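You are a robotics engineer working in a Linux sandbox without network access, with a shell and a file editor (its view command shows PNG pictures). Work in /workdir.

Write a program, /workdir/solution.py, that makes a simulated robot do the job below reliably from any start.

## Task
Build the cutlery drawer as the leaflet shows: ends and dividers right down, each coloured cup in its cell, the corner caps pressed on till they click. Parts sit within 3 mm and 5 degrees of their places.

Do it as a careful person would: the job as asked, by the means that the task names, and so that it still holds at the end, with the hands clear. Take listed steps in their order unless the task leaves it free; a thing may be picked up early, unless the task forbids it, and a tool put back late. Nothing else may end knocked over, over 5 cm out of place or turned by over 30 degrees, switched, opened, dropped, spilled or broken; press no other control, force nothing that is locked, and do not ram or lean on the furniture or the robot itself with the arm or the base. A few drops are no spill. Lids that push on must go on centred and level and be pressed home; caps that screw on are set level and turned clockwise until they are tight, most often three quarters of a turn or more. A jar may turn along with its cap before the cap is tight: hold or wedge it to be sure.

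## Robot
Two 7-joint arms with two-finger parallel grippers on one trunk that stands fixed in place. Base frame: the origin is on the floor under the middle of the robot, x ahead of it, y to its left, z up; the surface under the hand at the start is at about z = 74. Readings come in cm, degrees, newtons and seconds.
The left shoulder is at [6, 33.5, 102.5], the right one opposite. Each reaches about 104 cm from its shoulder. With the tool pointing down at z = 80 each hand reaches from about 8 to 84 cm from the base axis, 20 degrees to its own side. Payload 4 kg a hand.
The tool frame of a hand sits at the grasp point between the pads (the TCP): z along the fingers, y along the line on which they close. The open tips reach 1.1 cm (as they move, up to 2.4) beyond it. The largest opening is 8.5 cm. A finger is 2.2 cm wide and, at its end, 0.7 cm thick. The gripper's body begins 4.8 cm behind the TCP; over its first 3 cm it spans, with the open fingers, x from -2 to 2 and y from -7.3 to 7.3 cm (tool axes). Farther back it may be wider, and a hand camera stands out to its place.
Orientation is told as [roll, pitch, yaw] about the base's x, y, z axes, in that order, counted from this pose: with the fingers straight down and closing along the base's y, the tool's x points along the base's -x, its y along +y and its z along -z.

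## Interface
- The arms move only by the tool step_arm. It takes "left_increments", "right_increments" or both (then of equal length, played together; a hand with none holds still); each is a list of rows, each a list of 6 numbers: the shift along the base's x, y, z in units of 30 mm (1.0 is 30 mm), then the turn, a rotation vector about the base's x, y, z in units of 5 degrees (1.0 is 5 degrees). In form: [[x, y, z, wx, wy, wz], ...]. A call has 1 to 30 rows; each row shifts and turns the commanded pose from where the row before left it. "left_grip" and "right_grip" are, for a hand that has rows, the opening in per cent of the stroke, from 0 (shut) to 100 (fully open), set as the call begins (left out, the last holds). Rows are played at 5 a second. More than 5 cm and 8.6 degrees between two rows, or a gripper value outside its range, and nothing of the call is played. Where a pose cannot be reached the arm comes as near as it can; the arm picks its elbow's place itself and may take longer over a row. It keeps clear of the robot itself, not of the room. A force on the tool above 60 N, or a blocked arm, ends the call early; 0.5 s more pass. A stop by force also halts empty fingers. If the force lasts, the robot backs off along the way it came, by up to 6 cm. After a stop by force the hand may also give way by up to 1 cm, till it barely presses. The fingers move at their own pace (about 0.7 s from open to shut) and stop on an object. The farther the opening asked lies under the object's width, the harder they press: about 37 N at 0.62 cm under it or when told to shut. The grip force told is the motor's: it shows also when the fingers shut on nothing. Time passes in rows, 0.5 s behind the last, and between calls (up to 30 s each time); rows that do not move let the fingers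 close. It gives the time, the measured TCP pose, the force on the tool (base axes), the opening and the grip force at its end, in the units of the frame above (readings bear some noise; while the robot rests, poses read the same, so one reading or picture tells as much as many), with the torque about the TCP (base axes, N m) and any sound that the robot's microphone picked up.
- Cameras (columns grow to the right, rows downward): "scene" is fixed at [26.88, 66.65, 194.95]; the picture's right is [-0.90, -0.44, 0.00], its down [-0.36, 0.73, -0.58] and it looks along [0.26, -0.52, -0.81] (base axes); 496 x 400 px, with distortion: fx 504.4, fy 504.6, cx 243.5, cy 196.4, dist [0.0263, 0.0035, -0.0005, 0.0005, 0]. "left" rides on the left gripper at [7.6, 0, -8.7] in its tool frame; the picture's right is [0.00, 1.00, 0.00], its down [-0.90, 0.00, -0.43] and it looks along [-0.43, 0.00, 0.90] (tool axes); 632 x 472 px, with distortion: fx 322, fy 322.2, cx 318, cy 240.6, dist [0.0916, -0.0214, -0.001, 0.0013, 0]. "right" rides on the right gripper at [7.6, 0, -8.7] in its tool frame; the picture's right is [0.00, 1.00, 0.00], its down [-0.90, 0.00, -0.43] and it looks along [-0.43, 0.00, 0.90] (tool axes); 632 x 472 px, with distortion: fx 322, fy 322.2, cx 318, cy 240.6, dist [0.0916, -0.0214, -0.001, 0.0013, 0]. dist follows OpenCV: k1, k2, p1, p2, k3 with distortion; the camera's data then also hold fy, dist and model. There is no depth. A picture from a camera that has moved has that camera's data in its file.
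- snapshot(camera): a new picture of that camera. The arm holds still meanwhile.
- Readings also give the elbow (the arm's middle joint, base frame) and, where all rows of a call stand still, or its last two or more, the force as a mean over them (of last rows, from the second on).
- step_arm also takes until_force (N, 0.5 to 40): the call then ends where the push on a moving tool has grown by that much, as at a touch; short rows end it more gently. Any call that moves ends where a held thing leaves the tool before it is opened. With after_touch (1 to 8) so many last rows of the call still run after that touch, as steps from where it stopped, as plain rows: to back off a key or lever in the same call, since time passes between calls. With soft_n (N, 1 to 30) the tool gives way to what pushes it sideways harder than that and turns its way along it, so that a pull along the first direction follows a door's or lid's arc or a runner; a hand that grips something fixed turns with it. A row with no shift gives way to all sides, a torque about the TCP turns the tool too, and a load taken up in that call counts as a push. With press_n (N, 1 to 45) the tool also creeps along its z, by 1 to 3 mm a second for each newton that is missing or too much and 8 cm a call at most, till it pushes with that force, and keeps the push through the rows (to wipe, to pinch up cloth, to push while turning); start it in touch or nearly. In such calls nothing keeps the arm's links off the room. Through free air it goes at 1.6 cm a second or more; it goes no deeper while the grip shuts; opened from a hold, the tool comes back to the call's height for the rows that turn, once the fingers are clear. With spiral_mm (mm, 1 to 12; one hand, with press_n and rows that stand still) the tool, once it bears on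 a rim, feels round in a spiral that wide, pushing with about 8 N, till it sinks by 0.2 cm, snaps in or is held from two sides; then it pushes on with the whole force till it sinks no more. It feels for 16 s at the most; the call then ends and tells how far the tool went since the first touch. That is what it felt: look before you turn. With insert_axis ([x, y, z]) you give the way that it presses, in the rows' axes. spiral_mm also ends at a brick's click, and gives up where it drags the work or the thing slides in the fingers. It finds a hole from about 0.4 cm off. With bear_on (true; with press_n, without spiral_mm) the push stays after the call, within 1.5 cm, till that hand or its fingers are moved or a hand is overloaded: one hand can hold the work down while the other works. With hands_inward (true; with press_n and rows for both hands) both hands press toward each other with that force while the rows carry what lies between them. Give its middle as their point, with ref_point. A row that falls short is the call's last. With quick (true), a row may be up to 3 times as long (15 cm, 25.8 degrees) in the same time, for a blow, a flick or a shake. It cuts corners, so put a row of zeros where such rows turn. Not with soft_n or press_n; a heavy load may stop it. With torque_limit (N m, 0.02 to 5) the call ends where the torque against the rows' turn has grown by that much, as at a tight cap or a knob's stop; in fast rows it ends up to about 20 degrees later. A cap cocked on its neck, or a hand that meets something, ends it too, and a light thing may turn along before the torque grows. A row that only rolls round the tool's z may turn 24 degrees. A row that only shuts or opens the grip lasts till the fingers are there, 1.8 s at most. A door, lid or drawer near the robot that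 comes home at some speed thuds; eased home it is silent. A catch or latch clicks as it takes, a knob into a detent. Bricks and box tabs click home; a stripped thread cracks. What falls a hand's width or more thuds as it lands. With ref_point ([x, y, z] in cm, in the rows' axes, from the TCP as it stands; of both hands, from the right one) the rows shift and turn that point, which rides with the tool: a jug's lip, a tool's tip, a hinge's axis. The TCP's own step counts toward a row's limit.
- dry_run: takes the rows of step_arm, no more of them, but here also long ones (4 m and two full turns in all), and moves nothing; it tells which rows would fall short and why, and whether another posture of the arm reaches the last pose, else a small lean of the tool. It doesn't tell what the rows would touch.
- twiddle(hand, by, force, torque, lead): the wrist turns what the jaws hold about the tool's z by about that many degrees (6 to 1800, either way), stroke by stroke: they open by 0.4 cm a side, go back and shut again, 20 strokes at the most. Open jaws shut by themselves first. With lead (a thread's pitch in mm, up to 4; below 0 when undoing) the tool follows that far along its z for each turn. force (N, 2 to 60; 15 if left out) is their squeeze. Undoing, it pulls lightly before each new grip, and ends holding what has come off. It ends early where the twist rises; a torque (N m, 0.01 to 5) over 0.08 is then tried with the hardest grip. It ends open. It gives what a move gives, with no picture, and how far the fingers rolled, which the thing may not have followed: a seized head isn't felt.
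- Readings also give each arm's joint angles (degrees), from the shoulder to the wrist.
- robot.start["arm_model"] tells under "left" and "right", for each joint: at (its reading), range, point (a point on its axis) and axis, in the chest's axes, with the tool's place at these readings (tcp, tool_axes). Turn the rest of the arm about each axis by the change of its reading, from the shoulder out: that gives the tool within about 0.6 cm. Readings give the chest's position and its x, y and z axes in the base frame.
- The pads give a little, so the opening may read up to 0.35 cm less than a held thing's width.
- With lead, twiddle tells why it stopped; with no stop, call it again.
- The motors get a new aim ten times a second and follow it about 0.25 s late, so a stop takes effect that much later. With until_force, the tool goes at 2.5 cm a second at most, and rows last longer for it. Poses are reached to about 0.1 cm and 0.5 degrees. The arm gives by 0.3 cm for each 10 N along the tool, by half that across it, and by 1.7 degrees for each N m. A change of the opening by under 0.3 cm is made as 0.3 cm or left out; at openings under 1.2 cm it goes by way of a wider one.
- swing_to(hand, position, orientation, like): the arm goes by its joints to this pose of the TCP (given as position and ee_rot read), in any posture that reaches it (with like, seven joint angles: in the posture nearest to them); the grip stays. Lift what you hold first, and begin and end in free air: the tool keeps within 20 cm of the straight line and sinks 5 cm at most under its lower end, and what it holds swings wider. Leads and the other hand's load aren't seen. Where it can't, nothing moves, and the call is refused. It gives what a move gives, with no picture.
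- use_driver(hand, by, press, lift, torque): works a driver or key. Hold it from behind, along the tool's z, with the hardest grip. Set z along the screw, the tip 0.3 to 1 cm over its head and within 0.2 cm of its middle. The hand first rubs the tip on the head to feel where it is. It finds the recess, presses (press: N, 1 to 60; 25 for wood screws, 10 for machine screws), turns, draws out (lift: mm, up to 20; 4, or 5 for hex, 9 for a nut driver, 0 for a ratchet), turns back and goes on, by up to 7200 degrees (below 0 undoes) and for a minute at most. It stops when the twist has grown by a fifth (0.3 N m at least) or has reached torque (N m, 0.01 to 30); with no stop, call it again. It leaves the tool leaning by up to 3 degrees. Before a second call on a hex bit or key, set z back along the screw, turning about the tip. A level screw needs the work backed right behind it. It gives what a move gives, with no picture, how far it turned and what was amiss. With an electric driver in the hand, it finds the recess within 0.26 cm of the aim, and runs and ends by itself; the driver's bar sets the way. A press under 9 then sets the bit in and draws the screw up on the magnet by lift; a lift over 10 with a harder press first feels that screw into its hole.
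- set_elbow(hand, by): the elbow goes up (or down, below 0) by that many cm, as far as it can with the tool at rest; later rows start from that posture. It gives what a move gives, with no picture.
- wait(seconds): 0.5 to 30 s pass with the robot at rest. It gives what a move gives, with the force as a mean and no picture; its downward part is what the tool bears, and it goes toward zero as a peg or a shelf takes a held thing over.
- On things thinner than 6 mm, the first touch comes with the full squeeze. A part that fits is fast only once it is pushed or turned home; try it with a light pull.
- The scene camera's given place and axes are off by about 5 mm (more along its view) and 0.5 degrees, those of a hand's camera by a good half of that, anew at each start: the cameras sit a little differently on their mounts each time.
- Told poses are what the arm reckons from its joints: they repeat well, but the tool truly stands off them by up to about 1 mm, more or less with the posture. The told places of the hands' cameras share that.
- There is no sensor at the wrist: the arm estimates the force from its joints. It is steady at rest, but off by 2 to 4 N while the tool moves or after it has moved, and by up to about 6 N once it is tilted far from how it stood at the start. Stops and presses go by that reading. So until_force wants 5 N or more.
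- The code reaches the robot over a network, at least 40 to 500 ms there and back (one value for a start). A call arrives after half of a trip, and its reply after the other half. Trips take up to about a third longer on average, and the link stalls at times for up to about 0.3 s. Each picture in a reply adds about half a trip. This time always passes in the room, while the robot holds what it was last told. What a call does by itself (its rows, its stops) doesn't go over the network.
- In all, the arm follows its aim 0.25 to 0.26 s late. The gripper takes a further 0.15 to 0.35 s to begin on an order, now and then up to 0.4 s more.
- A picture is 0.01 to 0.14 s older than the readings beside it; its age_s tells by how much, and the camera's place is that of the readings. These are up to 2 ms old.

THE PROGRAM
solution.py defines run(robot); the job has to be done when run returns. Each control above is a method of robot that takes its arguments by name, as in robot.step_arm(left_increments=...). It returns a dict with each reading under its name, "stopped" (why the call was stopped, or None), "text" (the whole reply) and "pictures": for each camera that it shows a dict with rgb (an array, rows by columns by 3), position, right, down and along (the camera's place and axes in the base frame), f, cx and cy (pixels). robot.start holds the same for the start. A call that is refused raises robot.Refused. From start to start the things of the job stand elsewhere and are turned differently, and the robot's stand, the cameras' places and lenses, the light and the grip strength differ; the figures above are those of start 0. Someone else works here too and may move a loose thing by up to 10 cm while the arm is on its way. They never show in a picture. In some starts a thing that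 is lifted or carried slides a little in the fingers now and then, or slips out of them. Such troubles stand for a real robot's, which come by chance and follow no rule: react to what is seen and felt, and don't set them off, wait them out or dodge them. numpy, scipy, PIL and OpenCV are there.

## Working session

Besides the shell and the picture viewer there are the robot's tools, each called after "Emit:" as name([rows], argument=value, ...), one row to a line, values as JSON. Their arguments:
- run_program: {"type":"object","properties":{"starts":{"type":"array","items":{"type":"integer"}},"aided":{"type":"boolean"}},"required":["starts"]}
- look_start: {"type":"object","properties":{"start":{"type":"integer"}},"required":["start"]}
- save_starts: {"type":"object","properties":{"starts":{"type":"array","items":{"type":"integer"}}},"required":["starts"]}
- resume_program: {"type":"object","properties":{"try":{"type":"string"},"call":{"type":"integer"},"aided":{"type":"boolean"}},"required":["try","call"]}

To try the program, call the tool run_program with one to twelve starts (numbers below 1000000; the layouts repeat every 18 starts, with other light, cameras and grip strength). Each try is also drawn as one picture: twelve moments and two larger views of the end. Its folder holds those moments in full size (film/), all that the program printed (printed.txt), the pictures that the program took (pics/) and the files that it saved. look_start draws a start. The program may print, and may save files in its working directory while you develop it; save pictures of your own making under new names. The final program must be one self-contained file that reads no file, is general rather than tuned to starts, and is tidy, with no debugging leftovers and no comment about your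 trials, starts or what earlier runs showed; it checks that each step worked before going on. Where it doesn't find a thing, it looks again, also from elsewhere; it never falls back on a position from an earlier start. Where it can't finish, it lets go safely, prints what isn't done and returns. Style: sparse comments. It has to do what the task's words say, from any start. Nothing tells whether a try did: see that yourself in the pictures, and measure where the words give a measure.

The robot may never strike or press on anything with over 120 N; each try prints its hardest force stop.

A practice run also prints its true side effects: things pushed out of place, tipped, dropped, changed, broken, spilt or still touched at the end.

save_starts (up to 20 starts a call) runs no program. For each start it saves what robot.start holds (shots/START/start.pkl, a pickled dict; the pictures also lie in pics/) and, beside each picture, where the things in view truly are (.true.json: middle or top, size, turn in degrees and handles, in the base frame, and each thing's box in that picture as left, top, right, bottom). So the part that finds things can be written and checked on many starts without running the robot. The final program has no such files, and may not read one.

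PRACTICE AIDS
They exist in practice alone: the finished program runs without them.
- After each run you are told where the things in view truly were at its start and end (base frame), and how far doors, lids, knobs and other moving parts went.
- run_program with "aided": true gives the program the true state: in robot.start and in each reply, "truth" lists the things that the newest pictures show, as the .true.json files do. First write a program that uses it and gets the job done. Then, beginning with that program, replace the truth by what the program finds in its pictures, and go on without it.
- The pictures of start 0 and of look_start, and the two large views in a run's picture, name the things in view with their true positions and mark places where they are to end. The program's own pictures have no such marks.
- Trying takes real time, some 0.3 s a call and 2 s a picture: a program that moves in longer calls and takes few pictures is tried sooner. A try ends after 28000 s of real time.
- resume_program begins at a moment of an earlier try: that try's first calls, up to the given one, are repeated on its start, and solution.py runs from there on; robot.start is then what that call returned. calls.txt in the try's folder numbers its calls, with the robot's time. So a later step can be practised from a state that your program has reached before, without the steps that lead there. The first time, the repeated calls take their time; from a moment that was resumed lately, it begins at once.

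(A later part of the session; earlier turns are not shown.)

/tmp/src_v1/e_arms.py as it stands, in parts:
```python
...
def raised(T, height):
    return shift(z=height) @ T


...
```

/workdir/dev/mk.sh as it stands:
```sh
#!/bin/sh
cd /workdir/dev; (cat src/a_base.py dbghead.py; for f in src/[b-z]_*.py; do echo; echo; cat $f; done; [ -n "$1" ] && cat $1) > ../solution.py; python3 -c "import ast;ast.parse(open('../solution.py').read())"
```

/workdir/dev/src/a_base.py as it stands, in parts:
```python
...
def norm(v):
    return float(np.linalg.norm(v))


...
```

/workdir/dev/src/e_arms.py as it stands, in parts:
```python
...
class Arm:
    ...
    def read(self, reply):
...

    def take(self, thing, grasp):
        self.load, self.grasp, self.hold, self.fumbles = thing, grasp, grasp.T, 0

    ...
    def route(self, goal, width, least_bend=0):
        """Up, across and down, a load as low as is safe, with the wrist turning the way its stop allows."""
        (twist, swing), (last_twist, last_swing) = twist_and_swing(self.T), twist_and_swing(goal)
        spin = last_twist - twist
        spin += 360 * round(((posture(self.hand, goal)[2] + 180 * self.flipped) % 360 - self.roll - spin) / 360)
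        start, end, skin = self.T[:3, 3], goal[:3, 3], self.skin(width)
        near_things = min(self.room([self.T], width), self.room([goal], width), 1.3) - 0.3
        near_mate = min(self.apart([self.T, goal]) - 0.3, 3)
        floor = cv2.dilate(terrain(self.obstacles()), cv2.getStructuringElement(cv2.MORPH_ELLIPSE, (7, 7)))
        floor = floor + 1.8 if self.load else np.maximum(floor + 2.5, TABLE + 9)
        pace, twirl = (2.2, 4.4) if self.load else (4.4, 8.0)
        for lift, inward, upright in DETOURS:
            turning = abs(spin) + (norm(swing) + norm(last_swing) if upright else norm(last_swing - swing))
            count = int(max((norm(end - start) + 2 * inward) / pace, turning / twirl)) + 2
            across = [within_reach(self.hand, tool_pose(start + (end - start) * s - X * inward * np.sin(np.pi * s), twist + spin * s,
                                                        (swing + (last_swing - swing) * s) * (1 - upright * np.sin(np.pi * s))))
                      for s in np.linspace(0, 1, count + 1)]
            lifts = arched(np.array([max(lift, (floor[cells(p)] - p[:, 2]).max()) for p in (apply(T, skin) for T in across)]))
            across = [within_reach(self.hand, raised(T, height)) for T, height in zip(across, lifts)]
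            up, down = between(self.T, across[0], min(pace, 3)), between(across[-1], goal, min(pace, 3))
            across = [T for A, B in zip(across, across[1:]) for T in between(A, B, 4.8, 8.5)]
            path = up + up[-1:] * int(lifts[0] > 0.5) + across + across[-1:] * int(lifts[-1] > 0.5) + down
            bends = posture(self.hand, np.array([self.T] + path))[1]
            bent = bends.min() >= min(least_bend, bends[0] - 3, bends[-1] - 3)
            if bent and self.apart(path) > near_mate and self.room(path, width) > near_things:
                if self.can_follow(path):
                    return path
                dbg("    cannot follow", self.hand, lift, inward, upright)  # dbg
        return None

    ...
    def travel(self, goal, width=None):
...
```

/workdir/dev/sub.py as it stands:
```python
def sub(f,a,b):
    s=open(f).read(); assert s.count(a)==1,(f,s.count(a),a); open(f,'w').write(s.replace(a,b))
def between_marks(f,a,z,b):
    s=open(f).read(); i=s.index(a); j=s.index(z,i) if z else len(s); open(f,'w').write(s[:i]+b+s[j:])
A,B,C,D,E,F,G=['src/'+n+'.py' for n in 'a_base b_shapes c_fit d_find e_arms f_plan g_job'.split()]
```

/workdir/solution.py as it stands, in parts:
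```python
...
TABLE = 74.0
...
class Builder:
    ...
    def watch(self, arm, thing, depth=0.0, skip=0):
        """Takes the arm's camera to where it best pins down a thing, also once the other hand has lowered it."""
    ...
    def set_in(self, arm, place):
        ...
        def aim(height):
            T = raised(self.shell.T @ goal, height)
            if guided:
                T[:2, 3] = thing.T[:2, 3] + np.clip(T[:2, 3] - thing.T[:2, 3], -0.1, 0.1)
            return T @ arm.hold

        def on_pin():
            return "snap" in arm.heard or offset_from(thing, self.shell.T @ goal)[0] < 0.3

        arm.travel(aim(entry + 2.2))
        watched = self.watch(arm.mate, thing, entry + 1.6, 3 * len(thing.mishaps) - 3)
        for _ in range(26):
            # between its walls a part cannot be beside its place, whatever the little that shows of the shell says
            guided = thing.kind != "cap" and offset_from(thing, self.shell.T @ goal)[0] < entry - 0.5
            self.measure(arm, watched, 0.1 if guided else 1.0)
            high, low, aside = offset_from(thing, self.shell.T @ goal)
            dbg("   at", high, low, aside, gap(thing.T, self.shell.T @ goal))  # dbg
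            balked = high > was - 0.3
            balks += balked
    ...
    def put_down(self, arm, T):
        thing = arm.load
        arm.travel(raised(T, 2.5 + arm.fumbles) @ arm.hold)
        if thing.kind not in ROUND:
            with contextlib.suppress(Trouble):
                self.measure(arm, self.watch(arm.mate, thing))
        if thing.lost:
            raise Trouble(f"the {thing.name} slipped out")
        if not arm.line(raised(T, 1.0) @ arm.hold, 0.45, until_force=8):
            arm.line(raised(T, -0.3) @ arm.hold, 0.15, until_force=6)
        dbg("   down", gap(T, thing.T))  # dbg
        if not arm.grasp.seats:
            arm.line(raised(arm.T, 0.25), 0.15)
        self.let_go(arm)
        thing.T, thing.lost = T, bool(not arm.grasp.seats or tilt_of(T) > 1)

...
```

```bash
cd /workdir/runs; sed -n 64,104p 052_start98/log.txt | cut -c1-170; grep review 052_start99/log.txt 052_start95/log.txt
```

```text
== 2 a cross divider clock 206.5 cpu 74
 plan a cross divider 0.0 right seat 0.6 [ 56.76 -19.98  74.79]
   seen 42 cross divider [ 57.76 -42.92  74.48] 172.36 0.93
   seen 43 cross divider [ 57.75 -42.92  74.48] 172.31 0.95
   round [-0.03  0.03 -0.01 -0.22  0.03  0.01]
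   gripped 0.61 0.6
   seen 45 shell [57.11 -7.99 73.97] -91.8 0.98
   in hand 0.93 [-0.09 -0.01 -0.18 -0.2   0.35  0.03] [-0.01 -0.04 -0.05  0.03 -0.01  0.03] [57.1  -7.98 73.96]
   at 8.87 8.74 0.15 [ 0.15  0.04 -8.8   0.26 -0.38  0.01]
   seen 47 shell [57.1  -7.98 73.97] -91.78 0.98
   in hand 0.96 [ 0.   -0.01 -0.01  0.   -0.05  0.07] [-0.01 -0.03 -0.04  0.02  0.    0.03] [57.1  -7.98 73.97]
   at 7.54 7.44 0.07 [ 0.01  0.06 -7.49  0.27 -0.29 -0.07]
   in hand 0.94 [ 0.01  0.02  0.01  0.08 -0.05 -0.08] [-0.02 -0.02 -0.05  0.02  0.    0.03] [57.09 -7.98 73.96]
   at 5.85 5.72 0.04 [-0.04 -0.   -5.79  0.05  0.38  0.03]
   in hand 0.94 [-0.01 -0.01  0.01 -0.11  0.05  0.03] [-0.03 -0.02 -0.07 -0.04  0.    0.04] [57.09 -7.99 73.94]
   at 2.55 2.55 0.02 [-0.02  0.   -2.55  0.01 -0.02 -0.  ]
   in hand 0.96 [-0.   -0.    0.    0.01 -0.07 -0.03] [-0.01 -0.04 -0.05 -0.01  0.    0.01] [57.1  -8.   73.96]
   at -0.01 -0.03 0.01 [ 0.   -0.01  0.02  0.18  0.03  0.  ]
   seen 55 shell [57.12 -7.95 73.99] -91.81 0.98
   inspect cross divider 0.97 -0.01 0.02 [-0.01 -0.01 -0.01 -0.12 -0.   -0.01]
== 3 a cross divider clock 264.6 cpu 87
 plan a cross divider 0.0 right seat 0.6 [ 56.95 -13.45  74.78]
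   seen 56 cross divider [ 58.37 -38.43  74.48] 172.58 0.92
   seen 57 cross divider [ 58.39 -38.44  74.49] 172.61 0.94
   round [-0.02 -0.01  0.05  0.38  0.16  0.11]
   gripped 0.61 0.6
   seen 59 shell [57.   -6.35 73.97] -90.13 0.63
   in hand 0.92 [-0.07 -0.04 -1.48 -0.42  0.22  0.11] [-0.02 -0.08 -0.03 -0.04 -0.   -0.02] [57.03 -6.13 73.96]
   at 7.39 7.27 2.19 [ 0.15  1.88 -7.33  0.4  -0.36  1.82]
   seen 61 shell [57.03 -6.11 73.96] -89.89 0.97
   in hand 0.95 [-0.   -0.01 -0.02 -0.15  0.02 -0.01] [-0.02 -0.06 -0.04 -0.09  0.03  0.01] [57.03 -6.11 73.96]
   at 7.53 7.49 0.04 [ 0.01  0.02 -7.51  0.1  -0.12  0.14]
   in hand 0.94 [ 0.01  0.03  0.    0.24  0.03 -0.12] [-0.03 -0.09 -0.02 -0.09  0.    0.02] [57.03 -6.13 73.97]
   at 5.83 5.78 0.07 [-0.03  0.03 -5.81 -0.14 -0.16 -0.2 ]
   in hand 0.99 [ 0.01 -0.    0.02 -0.07 -0.01  0.  ] [-0.02 -0.04 -0.01 -0.07  0.01  0.02] [57.03 -6.07 73.97]
   at 2.58 2.47 0.06 [ 0.01  0.03 -2.53  0.13  0.32 -0.17]
   in hand 0.98 [-0.   -0.01  0.02 -0.1  -0.09 -0.07] [-0.01 -0.08  0.   -0.04 -0.    0.03] [57.04 -6.09 73.99]
   at -0.0 -0.02 0.04 [-0.02  0.03  0.01  0.1  -0.04  0.04]
   seen 69 shell [57.05 -6.03 73.98] -89.93 0.97
   inspect cross divider 0.98 0.01 0.01 [ 0.01  0.01  0.01  0.05  0.01 -0.01]
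== 4 a long divider clock 321.5 cpu 101
052_start99/log.txt:   review the back [85.    0.92]
052_start99/log.txt:   review the front [255.31   0.89]
052_start99/log.txt:   review a cross divider [55.19  0.76]
052_start99/log.txt:   review a cross divider [95.21  0.95]
052_start99/log.txt:   review a long divider [240.1    0.95]
052_start99/log.txt:   review a long divider [261.35   0.99]
052_start99/log.txt:   review the teal cup [58.14  0.92]
052_start99/log.txt:   review the yellow cup [41.44  0.73]
052_start99/log.txt:   review the red cup [-8.01  0.45]
052_start99/log.txt:   review a corner cap [26.91  0.82]
052_start99/log.txt:   review a corner cap [21.07  0.76]
052_start99/log.txt:   review a corner cap [29.61  0.88]
052_start99/log.txt:   review a corner cap [19.8   0.75]
052_start95/log.txt:   review the back [88.93  0.94]
052_start95/log.txt:   review the front [27.65  0.92]
052_start95/log.txt:   review a cross divider [44.46  0.76]
052_start95/log.txt:   review a cross divider [58.63  0.96]
052_start95/log.txt:   review a long divider [116.     0.93]
052_start95/log.txt:   review a long divider [135.9    0.99]
052_start95/log.txt:   review the teal cup [31.56  0.73]
052_start95/log.txt:   review the yellow cup [47.68  0.78]
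052_start95/log.txt:   review the red cup [16.34  0.63]
052_start95/log.txt:   review a corner cap [23.72  0.78]
052_start95/log.txt:   review a corner cap [28.24  0.86]
052_start95/log.txt:   review a corner cap [0. 0.]
052_start95/log.txt:   review a corner cap [2.4  0.55]
```

```bash
cd /workdir/dev; cat > z2.py <<'E'
import glob,re,numpy as np
for f in sorted(glob.glob('../runs/03[1-7]_*/log.txt')+glob.glob('../runs/04[57]_*/log.txt')+glob.glob('../runs/052_*/log.txt')):
    step='';first=False;sh=None;out=[]
    for l in open(f):
        if l.startswith('=='): step=' '.join(l.split()[2:-4])
        if 'gripped' in l: first=True
        m=re.match(r'\s+in hand \S+ \[(.*?)\] \[.*?\] \[(.*?)\]',l)
        if m:
            g=np.array(m.group(1).split(),float); s=np.array(m.group(2).split(),float)
            mv=0 if sh is None else np.linalg.norm(s-sh); sh=s
            if np.linalg.norm(g[:3])>0.6 or mv>0.7: out.append(f"{step}{'' if first else '*'}: {g.round(1).tolist()} shell {mv:.1f}")
            first=False
    for o in out: print(f[8:19],o)
E
python3 z2.py
```

```text
033_start66 a cross divider: [0.1, -0.0, -0.8, -0.3, 0.1, -0.1] shell 0.1
033_start71 the teal cup*: [0.1, 0.0, 0.7, 0.2, -1.7, 0.1] shell 0.0
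034_start74 a long divider*: [-0.2, -0.7, -0.6, -1.1, 0.4, 0.0] shell 0.0
034_start75 the front: [0.2, -0.0, -0.6, -0.1, -1.1, 0.0] shell 0.1
034_start75 the teal cup: [-0.1, -0.0, -1.1, -0.2, 0.6, -0.2] shell 0.1
037_start36 a cross divider: [0.0, -0.0, -0.8, -0.4, -0.1, 0.1] shell 0.1
037_start44 a long divider: [0.0, -0.2, -0.6, -0.0, -0.5, -0.0] shell 0.0
037_start44 the red cup: [-0.0, -0.3, 0.8, -3.9, 0.3, -0.1] shell 0.1
045_start78 a cross divider: [-0.0, -0.0, -0.6, -0.0, 0.0, 0.0] shell 0.2
045_start78 a cross divider*: [-0.1, 0.0, -1.2, 0.1, -0.0, -0.1] shell 0.0
045_start78 a long divider: [-0.0, 0.3, -1.7, 2.2, 0.4, -0.2] shell 0.0
047_start83 a cross divider: [-0.0, 0.0, -0.7, -0.1, -0.2, -0.1] shell 0.2
047_start86 the front: [0.8, 0.0, -0.2, 0.1, -4.9, 0.1] shell 0.1
047_start87 a long divider: [-0.0, -0.7, 0.0, 0.1, -0.4, 0.1] shell 0.1
047_start94 the front: [-0.1, -0.1, -0.6, -0.8, 1.0, 0.1] shell 0.0
047_start94 the teal cup: [0.0, 0.1, -0.7, 0.9, -0.4, -0.0] shell 0.1
052_start10 the front: [-0.8, -0.0, -0.4, -0.2, 5.9, -0.0] shell 0.1
052_start10 a long divider: [0.0, 0.1, -0.8, -0.6, -0.5, 0.1] shell 0.0
052_start95 the red cup: [0.0, -0.1, -1.2, -0.7, -0.3, 0.2] shell 0.1
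052_start98 the back: [0.0, -0.0, -2.5, -0.5, -0.4, -0.1] shell 0.0
052_start98 a cross divider: [-0.1, -0.0, -1.5, -0.4, 0.2, 0.1] shell 1.9
052_start99 the teal cup: [0.1, -0.1, 0.8, 1.7, -0.2, 0.1] shell 0.0
```

```bash
cd /workdir/dev; python3 - <<'E'
exec(open('sub.py').read())
sub(E if 'E' in globals() else 'src/e_arms.py','''        floor = floor + 1.8 if self.load else np.maximum(floor + 2.5, TABLE + 9)''','''        floor = floor + self.headroom() if self.load else np.maximum(floor + 2.5, TABLE + 9)''')
sub('src/e_arms.py','''    def take(self, thing, grasp):''','''    def headroom(self):
        """How high the load is carried over things: about as far as it can slide down in the fingers."""
        return max(1.8, self.grasp.depth * self.grasp.seats - 0.3)

    def take(self, thing, grasp):''')
sub(G,'''        arm.travel(aim(entry + 2.2))
        watched = self.watch(arm.mate, thing, entry + 1.6, 3 * len(thing.mishaps) - 3)''','''        arm.travel(aim(entry + arm.headroom() + 0.4))
        watched = self.watch(arm.mate, thing, entry + arm.headroom() - 0.2, 3 * len(thing.mishaps) - 3)''')
sub(G,'''        arm.travel(raised(T, 2.5 + arm.fumbles) @ arm.hold)''','''        arm.travel(raised(T, arm.headroom() + 0.7 + arm.fumbles) @ arm.hold)''')
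E
./mk.sh; grep -n "headroom" ../solution.py
```

```text
1159:    def headroom(self):
1256:        floor = floor + self.headroom() if self.load else np.maximum(floor + 2.5, TABLE + 9)
1869:        arm.travel(aim(entry + arm.headroom() + 0.4))
1870:        watched = self.watch(arm.mate, thing, entry + arm.headroom() - 0.2, 3 * len(thing.mishaps) - 3)
1923:        arm.travel(raised(T, arm.headroom() + 0.7 + arm.fumbles) @ arm.hold)
```

Emit:
run_program(starts=[101,102,103,104,105,106,107,108,109,110,111,112])

```text
start 101: the program ran to its end; ended at 1158 s after 540 calls; force stops 0; side effects: none; picture: runs/058_start101/film.png
truly, at the start (base frame, cm): drawer shell middle [76.8, -1.5, 78.1], turned -100.0 degrees; drawer back middle [77.1, -27.5, 77.3], turned -92.0 degrees; cutlery drawer front middle [75.2, 30.3, 78.6], turned -89.0 degrees; cross divider middle [70.1, -35.3, 77.2], turned -27.0 degrees; long divider middle [50.7, -1.4, 77.2], turned -95.0 degrees; cross divider middle [68.0, -39.3, 77.2], turned -27.0 degrees; long divider middle [55.1, -1.8, 77.2], turned -95.0 degrees; drawer cup middle [69.1, 46.1, 77.3], turned -72.0 degrees; drawer cup middle [79.9, 41.3, 77.3], turned -104.0 degrees; drawer cup middle [57.0, 39.3, 77.3], turned 37.0 degrees; corner cap middle [50.8, 27.4, 74.6], turned -22.0 degrees; corner cap middle [56.9, 28.0, 74.6], turned 153.0 degrees; corner cap middle [53.8, -24.0, 74.6], turned -8.0 degrees; corner cap middle [54.4, -42.3, 74.6], turned 85.0 degrees; long stand middle [52.9, -1.6, 75.0], turned -95.0 degrees; short stand middle [69.0, -37.3, 75.0], turned -27.0 degrees
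truly, at the end (base frame, cm): drawer shell middle [77.0, -1.2, 78.1], turned -100.0 degrees; drawer back middle [73.8, -19.5, 78.1], turned 80.0 degrees; cutlery drawer front middle [80.7, 20.0, 79.4], turned -100.0 degrees; cross divider middle [76.1, -6.6, 77.5], turned -10.0 degrees; long divider middle [80.1, -1.8, 77.5], turned -100.0 degrees; cross divider middle [75.0, -12.9, 77.5], turned -10.0 degrees; long divider middle [73.8, -0.6, 77.5], turned -100.0 degrees; drawer cup middle [68.2, -15.0, 78.1], turned -10.0 degrees; drawer cup middle [74.5, -16.0, 78.1], turned -100.0 degrees; drawer cup middle [80.8, -17.2, 78.1], turned -10.0 degrees; corner cap middle [70.3, 18.8, 82.2], turned 89.0 degrees; corner cap middle [90.2, 15.4, 82.2], turned -111.0 degrees; corner cap middle [83.8, -21.3, 82.2], turned 63.0 degrees; corner cap middle [63.9, -17.8, 82.2], turned -84.0 degrees; long stand middle [52.9, -1.6, 75.0], turned -95.0 degrees; short stand middle [69.0, -37.3, 75.0], turned -28.0 degrees

start 102: the program ran to its end; ended at 1164 s after 529 calls; force stops 0; side effects: none; picture: runs/058_start102/film.png
truly, at the start (base frame, cm): drawer shell middle [67.8, -5.6, 78.1], turned -79.0 degrees; drawer back middle [67.6, -31.0, 77.3], turned -90.0 degrees; cutlery drawer front middle [59.8, 27.4, 78.6], turned -85.0 degrees; cross divider middle [73.5, -38.6, 77.2], turned 19.0 degrees; long divider middle [45.3, 0.8, 77.2], turned -91.0 degrees; cross divider middle [74.9, -42.8, 77.2], turned 19.0 degrees; long divider middle [49.8, 0.7, 77.2], turned -91.0 degrees; drawer cup middle [61.0, 36.5, 77.3], turned -90.0 degrees; drawer cup middle [74.1, 45.4, 77.3], turned -157.0 degrees; drawer cup middle [46.8, 38.8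, 77.3], turned 170.0 degrees; corner cap middle [41.4, 24.7, 74.6], turned 52.0 degrees; corner cap middle [40.4, 18.6, 74.6], turned -134.0 degrees; corner cap middle [54.4, -34.6, 74.6], turned 11.0 degrees; corner cap middle [58.7, -37.8, 74.6], turned 13.0 degrees; long stand middle [47.6, 0.7, 75.0], turned -91.0 degrees; short stand middle [74.2, -40.7, 75.0], turned 19.0 degrees
truly, at the end (base frame, cm): drawer shell middle [67.9, -5.8, 78.1], turned -79.0 degrees; drawer back middle [71.5, -24.1, 78.1], turned 101.0 degrees; cutlery drawer front middle [63.8, 15.3, 79.4], turned -79.0 degrees; cross divider middle [70.2, -17.5, 77.5], turned 11.0 degrees; long divider middle [64.7, -6.4, 77.5], turned -79.0 degrees; cross divider middle [68.9, -11.2, 77.5], turned 11.0 degrees; long divider middle [71.0, -5.2, 77.5], turned -79.0 degrees; drawer cup middle [64.6, -21.9, 78.1], turned 102.0 degrees; drawer cup middle [70.8, -20.7, 78.1], turned -169.0 degrees; drawer cup middle [77.0, -19.4, 78.1], turned 103.0 degrees; corner cap middle [54.4, 10.4, 82.2], turned 49.0 degrees; corner cap middle [74.2, 14.4, 82.2], turned 30.0 degrees; corner cap middle [61.6, -26.0, 82.2], turned 162.0 degrees; corner cap middle [81.4, -22.1, 82.2], turned -35.0 degrees; long stand middle [47.5, 0.7, 75.0], turned -91.0 degrees

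start 103: the program ran to its end; ended at 1244 s after 589 calls; force stops 0; side effects: none; picture: runs/058_start103/film.png
truly, at the start (base frame, cm): drawer shell middle [65.6, -7.5, 78.1], turned -93.0 degrees; drawer back middle [69.0, -31.3, 77.3], turned -88.0 degrees; cutlery drawer front middle [69.4, 19.0, 78.6], turned -93.0 degrees; cross divider middle [65.7, -40.7, 77.2], turned 27.0 degrees; long divider middle [40.6, -2.6, 77.2], turned -87.0 degrees; cross divider middle [67.8, -44.7, 77.2], turned 27.0 degrees; long divider middle [45.1, -2.4, 77.2], turned -87.0 degrees; drawer cup middle [59.9, 47.9, 77.3], turned -48.0 degrees; drawer cup middle [68.5, 37.7, 77.3], turned -27.0 degrees; drawer cup middle [52.4, 34.1, 77.3], turned 4.0 degrees; corner cap middle [51.9, 25.1, 74.6], turned 141.0 degrees; corner cap middle [43.0, 26.8, 74.6], turned 140.0 degrees; corner cap middle [42.4, -29.0, 74.6], turned -134.0 degrees; corner cap middle [55.6, -32.7, 74.6], turned 179.0 degrees; long stand middle [42.9, -2.5, 75.0], turned -87.0 degrees; short stand middle [66.8, -42.7, 75.0], turned 27.0 degrees
truly, at the end (base frame, cm): drawer shell middle [65.7, -7.5, 78.1], turned -93.0 degrees; drawer back middle [64.7, -26.1, 78.1], turned 87.0 degrees; cutlery drawer front middle [66.8, 13.9, 79.4], turned -93.0 degrees; cross divider middle [65.4, -13.0, 77.5], turned -3.0 degrees; long divider middle [62.5, -7.4, 77.5], turned -93.0 degrees; cross divider middle [65.0, -19.4, 77.5], turned -3.0 degrees; long divider middle [68.9, -7.7, 77.5], turned -93.0 degrees; drawer cup middle [58.5, -22.2, 78.1], turned -3.0 degrees; drawer cup middle [64.8, -22.7, 78.1], turned -93.0 degrees; drawer cup middle [71.3, -22.8, 78.1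], turned -3.0 degrees; corner cap middle [76.8, 10.5, 82.2], turned -125.0 degrees; corner cap middle [56.6, 11.6, 82.2], turned -101.0 degrees; corner cap middle [54.6, -25.6, 82.2], turned -3.0 degrees; corner cap middle [74.8, -26.6, 82.2], turned 105.0 degrees; long stand middle [42.8, -2.5, 75.0], turned -87.0 degrees
Trying again with a long divider: the long divider slipped out.

start 104: the program ran to its end; ended at 1525 s after 619 calls; force stops 0; side effects: none; picture: runs/058_start104/film.png
truly, at the start (base frame, cm): drawer shell middle [68.2, 0.1, 78.1], turned 97.0 degrees; drawer back middle [72.3, -29.2, 77.3], turned -101.0 degrees; cutlery drawer front middle [76.0, 29.8, 78.6], turned -87.0 degrees; cross divider middle [59.7, -40.1, 77.2], turned -19.0 degrees; long divider middle [43.1, -10.2, 77.2], turned -80.0 degrees; cross divider middle [58.3, -44.3, 77.2], turned -19.0 degrees; long divider middle [47.5, -9.4, 77.2], turned -80.0 degrees; drawer cup middle [57.0, 31.6, 77.3], turned -46.0 degrees; drawer cup middle [71.6, 47.4, 77.3], turned -134.0 degrees; drawer cup middle [52.1, 42.9, 77.3], turned 97.0 degrees; corner cap middle [47.7, 27.4, 74.6], turned -77.0 degrees; corner cap middle [43.8, 22.4, 74.6], turned -153.0 degrees; corner cap middle [58.7, -24.7, 74.6], turned 144.0 degrees; corner cap middle [52.6, -31.5, 74.6], turned -67.0 degrees; long stand middle [45.3, -9.8, 75.0], turned -80.0 degrees; short stand middle [59.0, -42.2, 75.0], turned -19.0 degrees
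truly, at the end (base frame, cm): drawer shell middle [68.2, 0.1, 78.1], turned 97.0 degrees; drawer back middle [66.1, 18.6, 78.1], turned -83.0 degrees; cutlery drawer front middle [70.8, -21.3, 79.4], turned 97.0 degrees; cross divider middle [67.6, 5.6, 77.5], turned 7.0 degrees; long divider middle [65.1, -0.3, 77.5], turned 97.0 degrees; cross divider middle [66.8, 11.9, 77.5], turned -173.0 degrees; long divider middle [71.4, 0.4, 77.5], turned 97.0 degrees; drawer cup middle [60.2, 14.3, 78.1], turned 5.0 degrees; drawer cup middle [72.7, 15.8, 78.1], turned -83.0 degrees; drawer cup middle [66.5, 15.2, 78.1], turned 7.0 degrees; corner cap middle [56.0, 17.4, 82.2], turned 173.0 degrees; corner cap middle [76.1, 19.7, 82.2], turned -116.0 degrees; corner cap middle [60.4, -19.6, 82.2], turned -29.0 degrees; corner cap middle [80.5, -17.2, 82.2], turned 19.0 degrees; long stand middle [45.2, -9.8, 75.0], turned -80.0 degrees
Trying again with the teal cup: the teal cup slipped out.
Trying again with a corner cap: the corner cap is not where it was.
Trying again with a corner cap: the corner cap slipped out.

start 105: the program ran to its end; ended at 1379 s after 601 calls; force stops 0; side effects: none; picture: runs/058_start105/film.png
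truly, at the start (base frame, cm): drawer shell middle [73.2, -4.6, 78.1], turned -94.0 degrees; drawer back middle [75.7, -31.3, 77.3], turned -91.0 degrees; cutlery drawer front middle [75.9, 22.0, 78.6], turned 92.0 degrees; cross divider middle [66.8, -39.7, 77.2], turned -15.0 degrees; long divider middle [49.3, -6.2, 77.2], turned -91.0 degrees; cross divider middle [65.6, -44.1, 77.2], turned -15.0 degrees; long divider middle [53.8, -6.3, 77.2], turned -91.0 degrees; drawer cup middle [72.4, 40.9, 77.3], turned 38.0 degrees; drawer cup middle [89.9, 35.3, 77.3], turned 154.0 degrees; drawer cup middle [55.5, 46.1, 77.3], turned -122.0 degrees; corner cap middle [51.5, 39.1, 74.6], turned -158.0 degrees; corner cap middle [55.5, 29.3, 74.6], turned 65.0 degrees; corner cap middle [52.2, -27.7, 74.6], turned 44.0 degrees; corner cap middle [58.8, -29.7, 74.6], turned 108.0 degrees; long stand middle [51.5, -6.2, 75.0], turned -91.0 degrees
truly, at the end (base frame, cm): drawer shell middle [73.1, -5.2, 78.1], turned -94.0 degrees; drawer back middle [71.9, -23.7, 78.1], turned 86.0 degrees; cutlery drawer front middle [74.5, 16.3, 79.4], turned -94.0 degrees; cross divider middle [72.7, -10.6, 77.5], turned -4.0 degrees; long divider middle [69.9, -4.9, 77.5], turned -94.0 degrees; cross divider middle [72.3, -17.0, 77.5], turned -4.0 degrees; long divider middle [76.3, -5.3, 77.5], turned -94.0 degrees; drawer cup middle [65.8, -19.8, 78.1], turned 85.0 degrees; drawer cup middle [72.2, -20.1, 78.1], turned 177.0 degrees; drawer cup middle [78.5, -20.6, 78.1], turned 86.0 degrees; corner cap middle [64.2, 14.1, 82.2], turned -171.0 degrees; corner cap middle [84.4, 12.8, 82.2], turned 147.0 degrees; corner cap middle [61.8, -23.1, 82.2], turned 126.0 degrees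; corner cap middle [82.0, -24.4, 82.2], turned 46.0 degrees; long stand middle [51.5, -6.2, 75.0], turned -91.0 degrees; short stand middle [66.2, -41.9, 75.0], turned -15.0 degrees
Trying again with a corner cap: the corner cap is not where it was.

start 106: the program ran to its end; ended at 1230 s after 560 calls; force stops 0; side effects: none; picture: runs/058_start106/film.png
truly, at the start (base frame, cm): drawer shell middle [67.1, -7.3, 78.1], turned -86.0 degrees; drawer back middle [62.1, -31.7, 77.3], turned -92.0 degrees; cutlery drawer front middle [64.2, 20.2, 78.6], turned -96.0 degrees; cross divider middle [61.5, -37.9, 77.2], turned -8.0 degrees; long divider middle [43.9, -9.3, 77.2], turned -85.0 degrees; cross divider middle [60.9, -42.4, 77.2], turned -8.0 degrees; long divider middle [48.4, -8.9, 77.2], turned -85.0 degrees; drawer cup middle [49.9, 32.9, 77.3], turned 64.0 degrees; drawer cup middle [78.9, 36.4, 77.3], turned 31.0 degrees; drawer cup middle [46.6, 46.1, 77.3], turned 120.0 degrees; corner cap middle [40.3, 27.0, 74.6], turned 161.0 degrees; corner cap middle [44.0, 17.1, 74.6], turned -145.0 degrees; corner cap middle [39.0, -32.9, 74.6], turned -172.0 degrees; corner cap middle [45.7, -40.1, 74.6], turned -77.0 degrees; short stand middle [61.2, -40.2, 75.0], turned -8.0 degrees; long stand middle [46.2, -9.1, 75.0], turned -85.0 degrees
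truly, at the end (base frame, cm): drawer shell middle [67.2, -7.4, 78.1], turned -86.0 degrees; drawer back middle [68.3, -26.0, 78.1], turned 94.0 degrees; cutlery drawer front middle [65.8, 14.1, 79.4], turned -86.0 degrees; cross divider middle [67.9, -19.3, 77.5], turned 4.0 degrees; long divider middle [63.9, -7.6, 77.5], turned -86.0 degrees; cross divider middle [67.5, -12.9, 77.5], turned 4.0 degrees; long divider middle [70.3, -7.2, 77.5], turned -86.0 degrees; drawer cup middle [61.8, -22.8, 78.1], turned 93.0 degrees; drawer cup middle [68.1, -22.5, 78.1], turned 2.0 degrees; drawer cup middle [74.6, -22.1, 78.1], turned 4.0 degrees; corner cap middle [55.9, 10.5, 82.2], turned 145.0 degrees; corner cap middle [76.1, 11.8, 82.2], turned 16.0 degrees; corner cap middle [58.3, -26.6, 82.2], turned -53.0 degrees; corner cap middle [78.5, -25.3, 82.2], turned -160.0 degrees; long stand middle [46.2, -9.1, 75.0], turned -85.0 degrees; short stand middle [61.2, -40.2, 75.0], turned -8.0 degrees

start 107: the program ran to its end; ended at 1535 s after 684 calls; force stops 0; side effects: none; picture: runs/058_start107/film.png
truly, at the start (base frame, cm): drawer shell middle [67.8, -16.2, 78.1], turned -89.0 degrees; drawer back middle [65.3, -40.8, 77.3], turned -88.0 degrees; cutlery drawer front middle [68.1, 13.3, 78.6], turned 103.0 degrees; cross divider middle [67.0, -51.3, 77.2], turned 34.0 degrees; long divider middle [43.9, -17.5, 77.2], turned -76.0 degrees; cross divider middle [69.5, -55.0, 77.2], turned 34.0 degrees; long divider middle [48.2, -16.5, 77.2], turned -76.0 degrees; drawer cup middle [62.0, 26.3, 77.3], turned -93.0 degrees; drawer cup middle [85.8, 19.8, 77.3], turned -95.0 degrees; drawer cup middle [46.1, 26.5, 77.3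], turned 70.0 degrees; corner cap middle [51.8, 8.8, 74.6], turned 17.0 degrees; corner cap middle [40.1, 12.3, 74.6], turned -133.0 degrees; corner cap middle [54.3, -44.7, 74.6], turned 9.0 degrees; corner cap middle [47.4, -61.0, 74.6], turned 126.0 degrees; long stand middle [46.1, -17.0, 75.0], turned -76.0 degrees; short stand middle [68.2, -53.2, 75.0], turned 34.0 degrees
truly, at the end (base frame, cm): drawer shell middle [67.8, -16.3, 78.1], turned -89.0 degrees; drawer back middle [68.1, -34.8, 78.1], turned 91.0 degrees; cutlery drawer front middle [67.6, 5.2, 79.4], turned -89.0 degrees; cross divider middle [68.0, -28.2, 77.5], turned 1.0 degrees; long divider middle [64.7, -16.3, 77.5], turned -89.0 degrees; cross divider middle [67.9, -21.8, 77.5], turned 1.0 degrees; long divider middle [71.0, -16.2, 77.5], turned -89.0 degrees; drawer cup middle [61.6, -31.5, 78.1], turned 91.0 degrees; drawer cup middle [68.0, -31.4, 78.1], turned 1.0 degrees; drawer cup middle [74.4, -31.2, 78.1], turned -180.0 degrees; corner cap middle [77.7, 2.5, 82.2], turned 168.0 degrees; corner cap middle [57.5, 2.2, 82.2], turned -133.0 degrees; corner cap middle [78.2, -34.7, 82.2], turned 97.0 degrees; corner cap middle [58.0, -35.0, 82.2], turned 156.0 degrees; long stand middle [46.1, -17.0, 75.0], turned -76.0 degrees
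Trying again with the back: the back slipped out.
Trying again with the teal cup: the teal cup slipped out.

start 108: the program ran to its end; ended at 1370 s after 590 calls; force stops 0; side effects: none; picture: runs/058_start108/film.png
truly, at the start (base frame, cm): drawer shell middle [71.0, -10.9, 78.1], turned -90.0 degrees; drawer back middle [77.4, -36.9, 77.3], turned -92.0 degrees; cutlery drawer front middle [67.7, 18.6, 78.6], turned -112.0 degrees; cross divider middle [66.5, -46.3, 77.2], turned -25.0 degrees; long divider middle [49.7, -13.0, 77.2], turned -100.0 degrees; cross divider middle [64.6, -50.4, 77.2], turned -25.0 degrees; long divider middle [54.1, -13.7, 77.2], turned -100.0 degrees; drawer cup middle [64.6, 35.4, 77.3], turned -90.0 degrees; drawer cup middle [82.0, 32.3, 77.3], turned -98.0 degrees; drawer cup middle [54.3, 32.4, 77.3], turned -111.0 degrees; corner cap middle [47.8, 15.5, 74.6], turned 176.0 degrees; corner cap middle [50.1, 10.3, 74.6], turned 159.0 degrees; corner cap middle [57.3, -35.9, 74.6], turned 12.0 degrees; corner cap middle [45.1, -41.8, 74.6], turned 98.0 degrees; long stand middle [51.9, -13.4, 75.0], turned -100.0 degrees; short stand middle [65.5, -48.3, 75.0], turned -25.0 degrees
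truly, at the end (base frame, cm): drawer shell middle [71.1, -10.9, 78.1], turned -90.0 degrees; drawer back middle [71.0, -29.5, 78.1], turned 90.0 degrees; cutlery drawer front middle [71.2, 10.6, 79.4], turned -90.0 degrees; cross divider middle [71.1, -16.3, 77.5], turned 0.0 degrees; long divider middle [67.9, -10.8, 77.5], turned -90.0 degrees; cross divider middle [71.0, -22.7, 77.5], turned 0.0 degrees; long divider middle [74.3, -10.9, 77.5], turned -90.0 degrees; drawer cup middle [64.7, -26.0, 78.1], turned 89.0 degrees; drawer cup middle [71.1, -25.9, 78.1], turned -91.0 degrees; drawer cup middle [77.5, -26.0, 78.1], turned 179.0 degrees; corner cap middle [61.1, 7.8, 82.2], turned 155.0 degrees; corner cap middle [81.3, 7.7, 82.2], turned 173.0 degrees; corner cap middle [81.1, -29.5, 82.2], turned -48.0 degrees; corner cap middle [60.9, -29.4, 82.2], turned 127.0 degrees; long stand middle [51.9, -13.4, 75.0], turned -100.0 degrees
Trying again with the teal cup: the teal cup has slid too far in the fingers.
Trying again with the red cup: the red cup slipped out.

start 109: the program ran to its end; ended at 1321 s after 627 calls; force stops 0; side effects: none; picture: runs/058_start109/film.png
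truly, at the start (base frame, cm): drawer shell middle [65.5, -2.0, 78.1], turned -85.0 degrees; drawer back middle [63.0, -25.5, 77.3], turned -90.0 degrees; cutlery drawer front middle [65.1, 29.1, 78.6], turned -104.0 degrees; cross divider middle [66.8, -33.2, 77.2], turned -27.0 degrees; long divider middle [42.1, 8.0, 77.2], turned -98.0 degrees; cross divider middle [64.8, -37.2, 77.2], turned -27.0 degrees; long divider middle [46.6, 7.3, 77.2], turned -98.0 degrees; drawer cup middle [62.9, 45.5, 77.3], turned 87.0 degrees; drawer cup middle [76.6, 41.3, 77.3], turned -85.0 degrees; drawer cup middle [49.1, 45.8, 77.3], turned 88.0 degrees; corner cap middle [55.3, 43.0, 74.6], turned -141.0 degrees; corner cap middle [42.8, 30.6, 74.6], turned -2.0 degrees; corner cap middle [40.9, -18.4, 74.6], turned -166.0 degrees; corner cap middle [45.7, -30.5, 74.6], turned -28.0 degrees; short stand middle [65.8, -35.2, 75.0], turned -27.0 degrees; long stand middle [44.3, 7.7, 75.0], turned -98.0 degrees
truly, at the end (base frame, cm): drawer shell middle [65.6, -2.1, 78.1], turned -85.0 degrees; drawer back middle [67.3, -20.6, 78.1], turned 95.0 degrees; cutlery drawer front middle [63.6, 19.3, 79.4], turned -85.0 degrees; cross divider middle [66.7, -13.9, 77.6], turned 5.0 degrees; long divider middle [68.8, -1.8, 77.5], turned -85.0 degrees; cross divider middle [66.1, -7.6, 77.5], turned 5.0 degrees; long divider middle [62.4, -2.4, 77.5], turned -85.0 degrees; drawer cup middle [60.7, -17.7, 78.1], turned -86.0 degrees; drawer cup middle [67.0, -17.0, 78.1], turned -85.0 degrees; drawer cup middle [73.4, -16.4, 78.1], turned -175.0 degrees; corner cap middle [73.9, 17.4, 82.2], turned -75.0 degrees; corner cap middle [53.8, 15.5, 82.2], turned -67.0 degrees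; corner cap middle [57.2, -21.5, 82.2], turned 148.0 degrees; corner cap middle [77.3, -19.7, 82.2], turned -111.0 degrees; long stand middle [44.3, 7.7, 75.0], turned -98.0 degrees; short stand middle [65.8, -35.2, 75.0], turned -27.0 degrees
Trying again with the red cup: the red cup is not where it was.

start 110: the program ran to its end; ended at 1135 s after 519 calls; force stops 0; side effects: none; picture: runs/058_start110/film.png
truly, at the start (base frame, cm): drawer shell middle [60.2, -8.2, 78.1], turned -106.0 degrees; drawer back middle [65.4, -35.1, 77.3], turned -81.0 degrees; cutlery drawer front middle [53.8, 21.1, 78.6], turned -82.0 degrees; cross divider middle [62.2, -45.1, 77.2], turned 8.0 degrees; long divider middle [34.9, -12.0, 77.2], turned -91.0 degrees; cross divider middle [62.8, -49.5, 77.2], turned 8.0 degrees; long divider middle [39.4, -12.1, 77.2], turned -91.0 degrees; drawer cup middle [54.8, 37.7, 77.3], turned -61.0 degrees; drawer cup middle [80.6, 21.3, 77.3], turned 152.0 degrees; drawer cup middle [39.3, 36.7, 77.3], turned 90.0 degrees; corner cap middle [37.3, 20.9, 74.6], turned 54.0 degrees; corner cap middle [35.5, 12.2, 74.6], turned -118.0 degrees; corner cap middle [50.2, -40.2, 74.6], turned -77.0 degrees; corner cap middle [38.8, -51.3, 74.6], turned -78.0 degrees; long stand middle [37.2, -12.0, 75.0], turned -91.0 degrees; short stand middle [62.5, -47.3, 75.0], turned 8.0 degrees
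truly, at the end (base frame, cm): drawer shell middle [60.2, -8.1, 78.1], turned -106.0 degrees; drawer back middle [55.2, -26.1, 78.1], turned 74.0 degrees; cutlery drawer front middle [66.0, 12.6, 79.4], turned -106.0 degrees; cross divider middle [58.7, -13.4, 77.5], turned -16.0 degrees; long divider middle [57.2, -7.3, 77.5], turned -106.0 degrees; cross divider middle [57.0, -19.6, 77.5], turned -16.0 degrees; long divider middle [63.3, -9.0, 77.5], turned -106.0 degrees; drawer cup middle [50.1, -20.9, 78.1], turned -17.0 degrees; drawer cup middle [56.2, -22.6, 78.1], turned 164.0 degrees; drawer cup middle [62.3, -24.4, 78.1], turned 74.0 degrees; corner cap middle [55.5, 12.5, 82.2], turned 48.0 degrees; corner cap middle [75.0, 7.0, 82.2], turned 27.0 degrees; corner cap middle [64.9, -28.8, 82.2], turned 78.0 degrees; corner cap middle [45.4, -23.3, 82.2], turned 6.0 degrees; long stand middle [37.1, -12.0, 75.0], turned -91.0 degrees

start 111: the program ran to its end; ended at 1355 s after 517 calls; force stops 0; side effects: none; picture: runs/058_start111/film.png
truly, at the start (base frame, cm): drawer shell middle [62.3, -11.9, 78.1], turned 78.0 degrees; drawer back middle [58.0, -35.5, 77.3], turned -90.0 degrees; cutlery drawer front middle [60.9, 21.9, 78.6], turned -85.0 degrees; cross divider middle [61.7, -44.2, 77.2], turned 33.0 degrees; long divider middle [37.8, -9.7, 77.2], turned -89.0 degrees; cross divider middle [64.1, -47.9, 77.2], turned 33.0 degrees; long divider middle [42.3, -9.6, 77.2], turned -89.0 degrees; drawer cup middle [60.1, 31.8, 77.3], turned -93.0 degrees; drawer cup middle [82.7, 31.7, 77.3], turned 141.0 degrees; drawer cup middle [45.0, 38.1, 77.3], turned 21.0 degrees; corner cap middle [36.6, 25.9, 74.6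], turned -119.0 degrees; corner cap middle [59.1, 13.8, 74.6], turned 84.0 degrees; corner cap middle [50.4, -43.9, 74.6], turned 48.0 degrees; corner cap middle [35.7, -34.4, 74.6], turned -23.0 degrees; short stand middle [62.9, -46.0, 75.0], turned 33.0 degrees; long stand middle [40.1, -9.7, 75.0], turned -89.0 degrees
truly, at the end (base frame, cm): drawer shell middle [62.5, -11.7, 78.1], turned 78.0 degrees; drawer back middle [66.3, 6.5, 78.1], turned -102.0 degrees; cutlery drawer front middle [58.1, -32.8, 79.4], turned 78.0 degrees; cross divider middle [63.6, -6.3, 77.5], turned -12.0 degrees; long divider middle [65.6, -12.3, 77.5], turned 78.0 degrees; cross divider middle [64.9, 0.0, 77.5], turned 168.0 degrees; long divider middle [59.3, -11.0, 77.5], turned 78.0 degrees; drawer cup middle [71.9, 1.7, 78.1], turned 168.0 degrees; drawer cup middle [65.6, 3.0, 78.1], turned 78.0 degrees; drawer cup middle [59.3, 4.4, 78.1], turned -102.0 degrees; corner cap middle [76.2, 4.4, 82.2], turned 171.0 degrees; corner cap middle [56.4, 8.5, 82.2], turned -27.0 degrees; corner cap middle [48.8, -27.9, 82.2], turned 137.0 degrees; corner cap middle [68.6, -32.0, 82.2], turned -125.0 degrees; long stand middle [40.1, -9.7, 75.0], turned -89.0 degrees
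Trying again with a cross divider: the cross divider slipped out.

start 112: the program ran to its end; ended at 1237 s after 545 calls; force stops 0; side effects: none; picture: runs/058_start112/film.png
truly, at the start (base frame, cm): drawer shell middle [61.2, -15.0, 78.1], turned 79.0 degrees; drawer back middle [61.8, -42.8, 77.3], turned -92.0 degrees; cutlery drawer front middle [60.1, 14.1, 78.6], turned -97.0 degrees; cross divider middle [57.7, -50.6, 77.2], turned 14.0 degrees; long divider middle [35.3, -17.5, 77.2], turned -91.0 degrees; cross divider middle [58.8, -55.0, 77.2], turned 14.0 degrees; long divider middle [39.8, -17.6, 77.2], turned -91.0 degrees; drawer cup middle [55.6, 26.6, 77.3], turned -21.0 degrees; drawer cup middle [74.6, 29.9, 77.3], turned -129.0 degrees; drawer cup middle [41.8, 21.8, 77.3], turned -101.0 degrees; corner cap middle [39.6, 13.8, 74.6], turned -29.0 degrees; corner cap middle [33.4, 4.0, 74.6], turned 59.0 degrees; corner cap middle [45.4, -40.6, 74.6], turned -69.0 degrees; corner cap middle [36.8, -42.2, 74.6], turned 135.0 degrees; short stand middle [58.2, -52.8, 75.0], turned 14.0 degrees; long stand middle [37.5, -17.5, 75.0], turned -91.0 degrees
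truly, at the end (base frame, cm): drawer shell middle [61.3, -14.8, 78.1], turned 79.0 degrees; drawer back middle [64.7, 3.5, 78.1], turned -101.0 degrees; cutlery drawer front middle [57.3, -35.9, 79.4], turned 79.0 degrees; cross divider middle [62.3, -9.3, 77.5], turned -11.0 degrees; long divider middle [64.4, -15.3, 77.5], turned 79.0 degrees; cross divider middle [63.5, -3.0, 77.5], turned -11.0 degrees; long divider middle [58.1, -14.2, 77.5], turned 79.0 degrees; drawer cup middle [70.4, -1.0, 78.1], turned -100.0 degrees; drawer cup middle [64.0, 0.2, 78.1], turned 169.0 degrees; drawer cup middle [57.7, 1.3, 78.1], turned 80.0 degrees; corner cap middle [54.8, 5.4, 82.2], turned -97.0 degrees; corner cap middle [74.6, 1.7, 82.2], turned -40.0 degrees; corner cap middle [47.9, -31.2, 82.2], turned 81.0 degrees; corner cap middle [67.8, -34.9, 82.2], turned -125.0 degrees; long stand middle [37.5, -17.5, 75.0], turned -91.0 degrees
Trying again with the teal cup: the teal cup has slid too far in the fingers.
```

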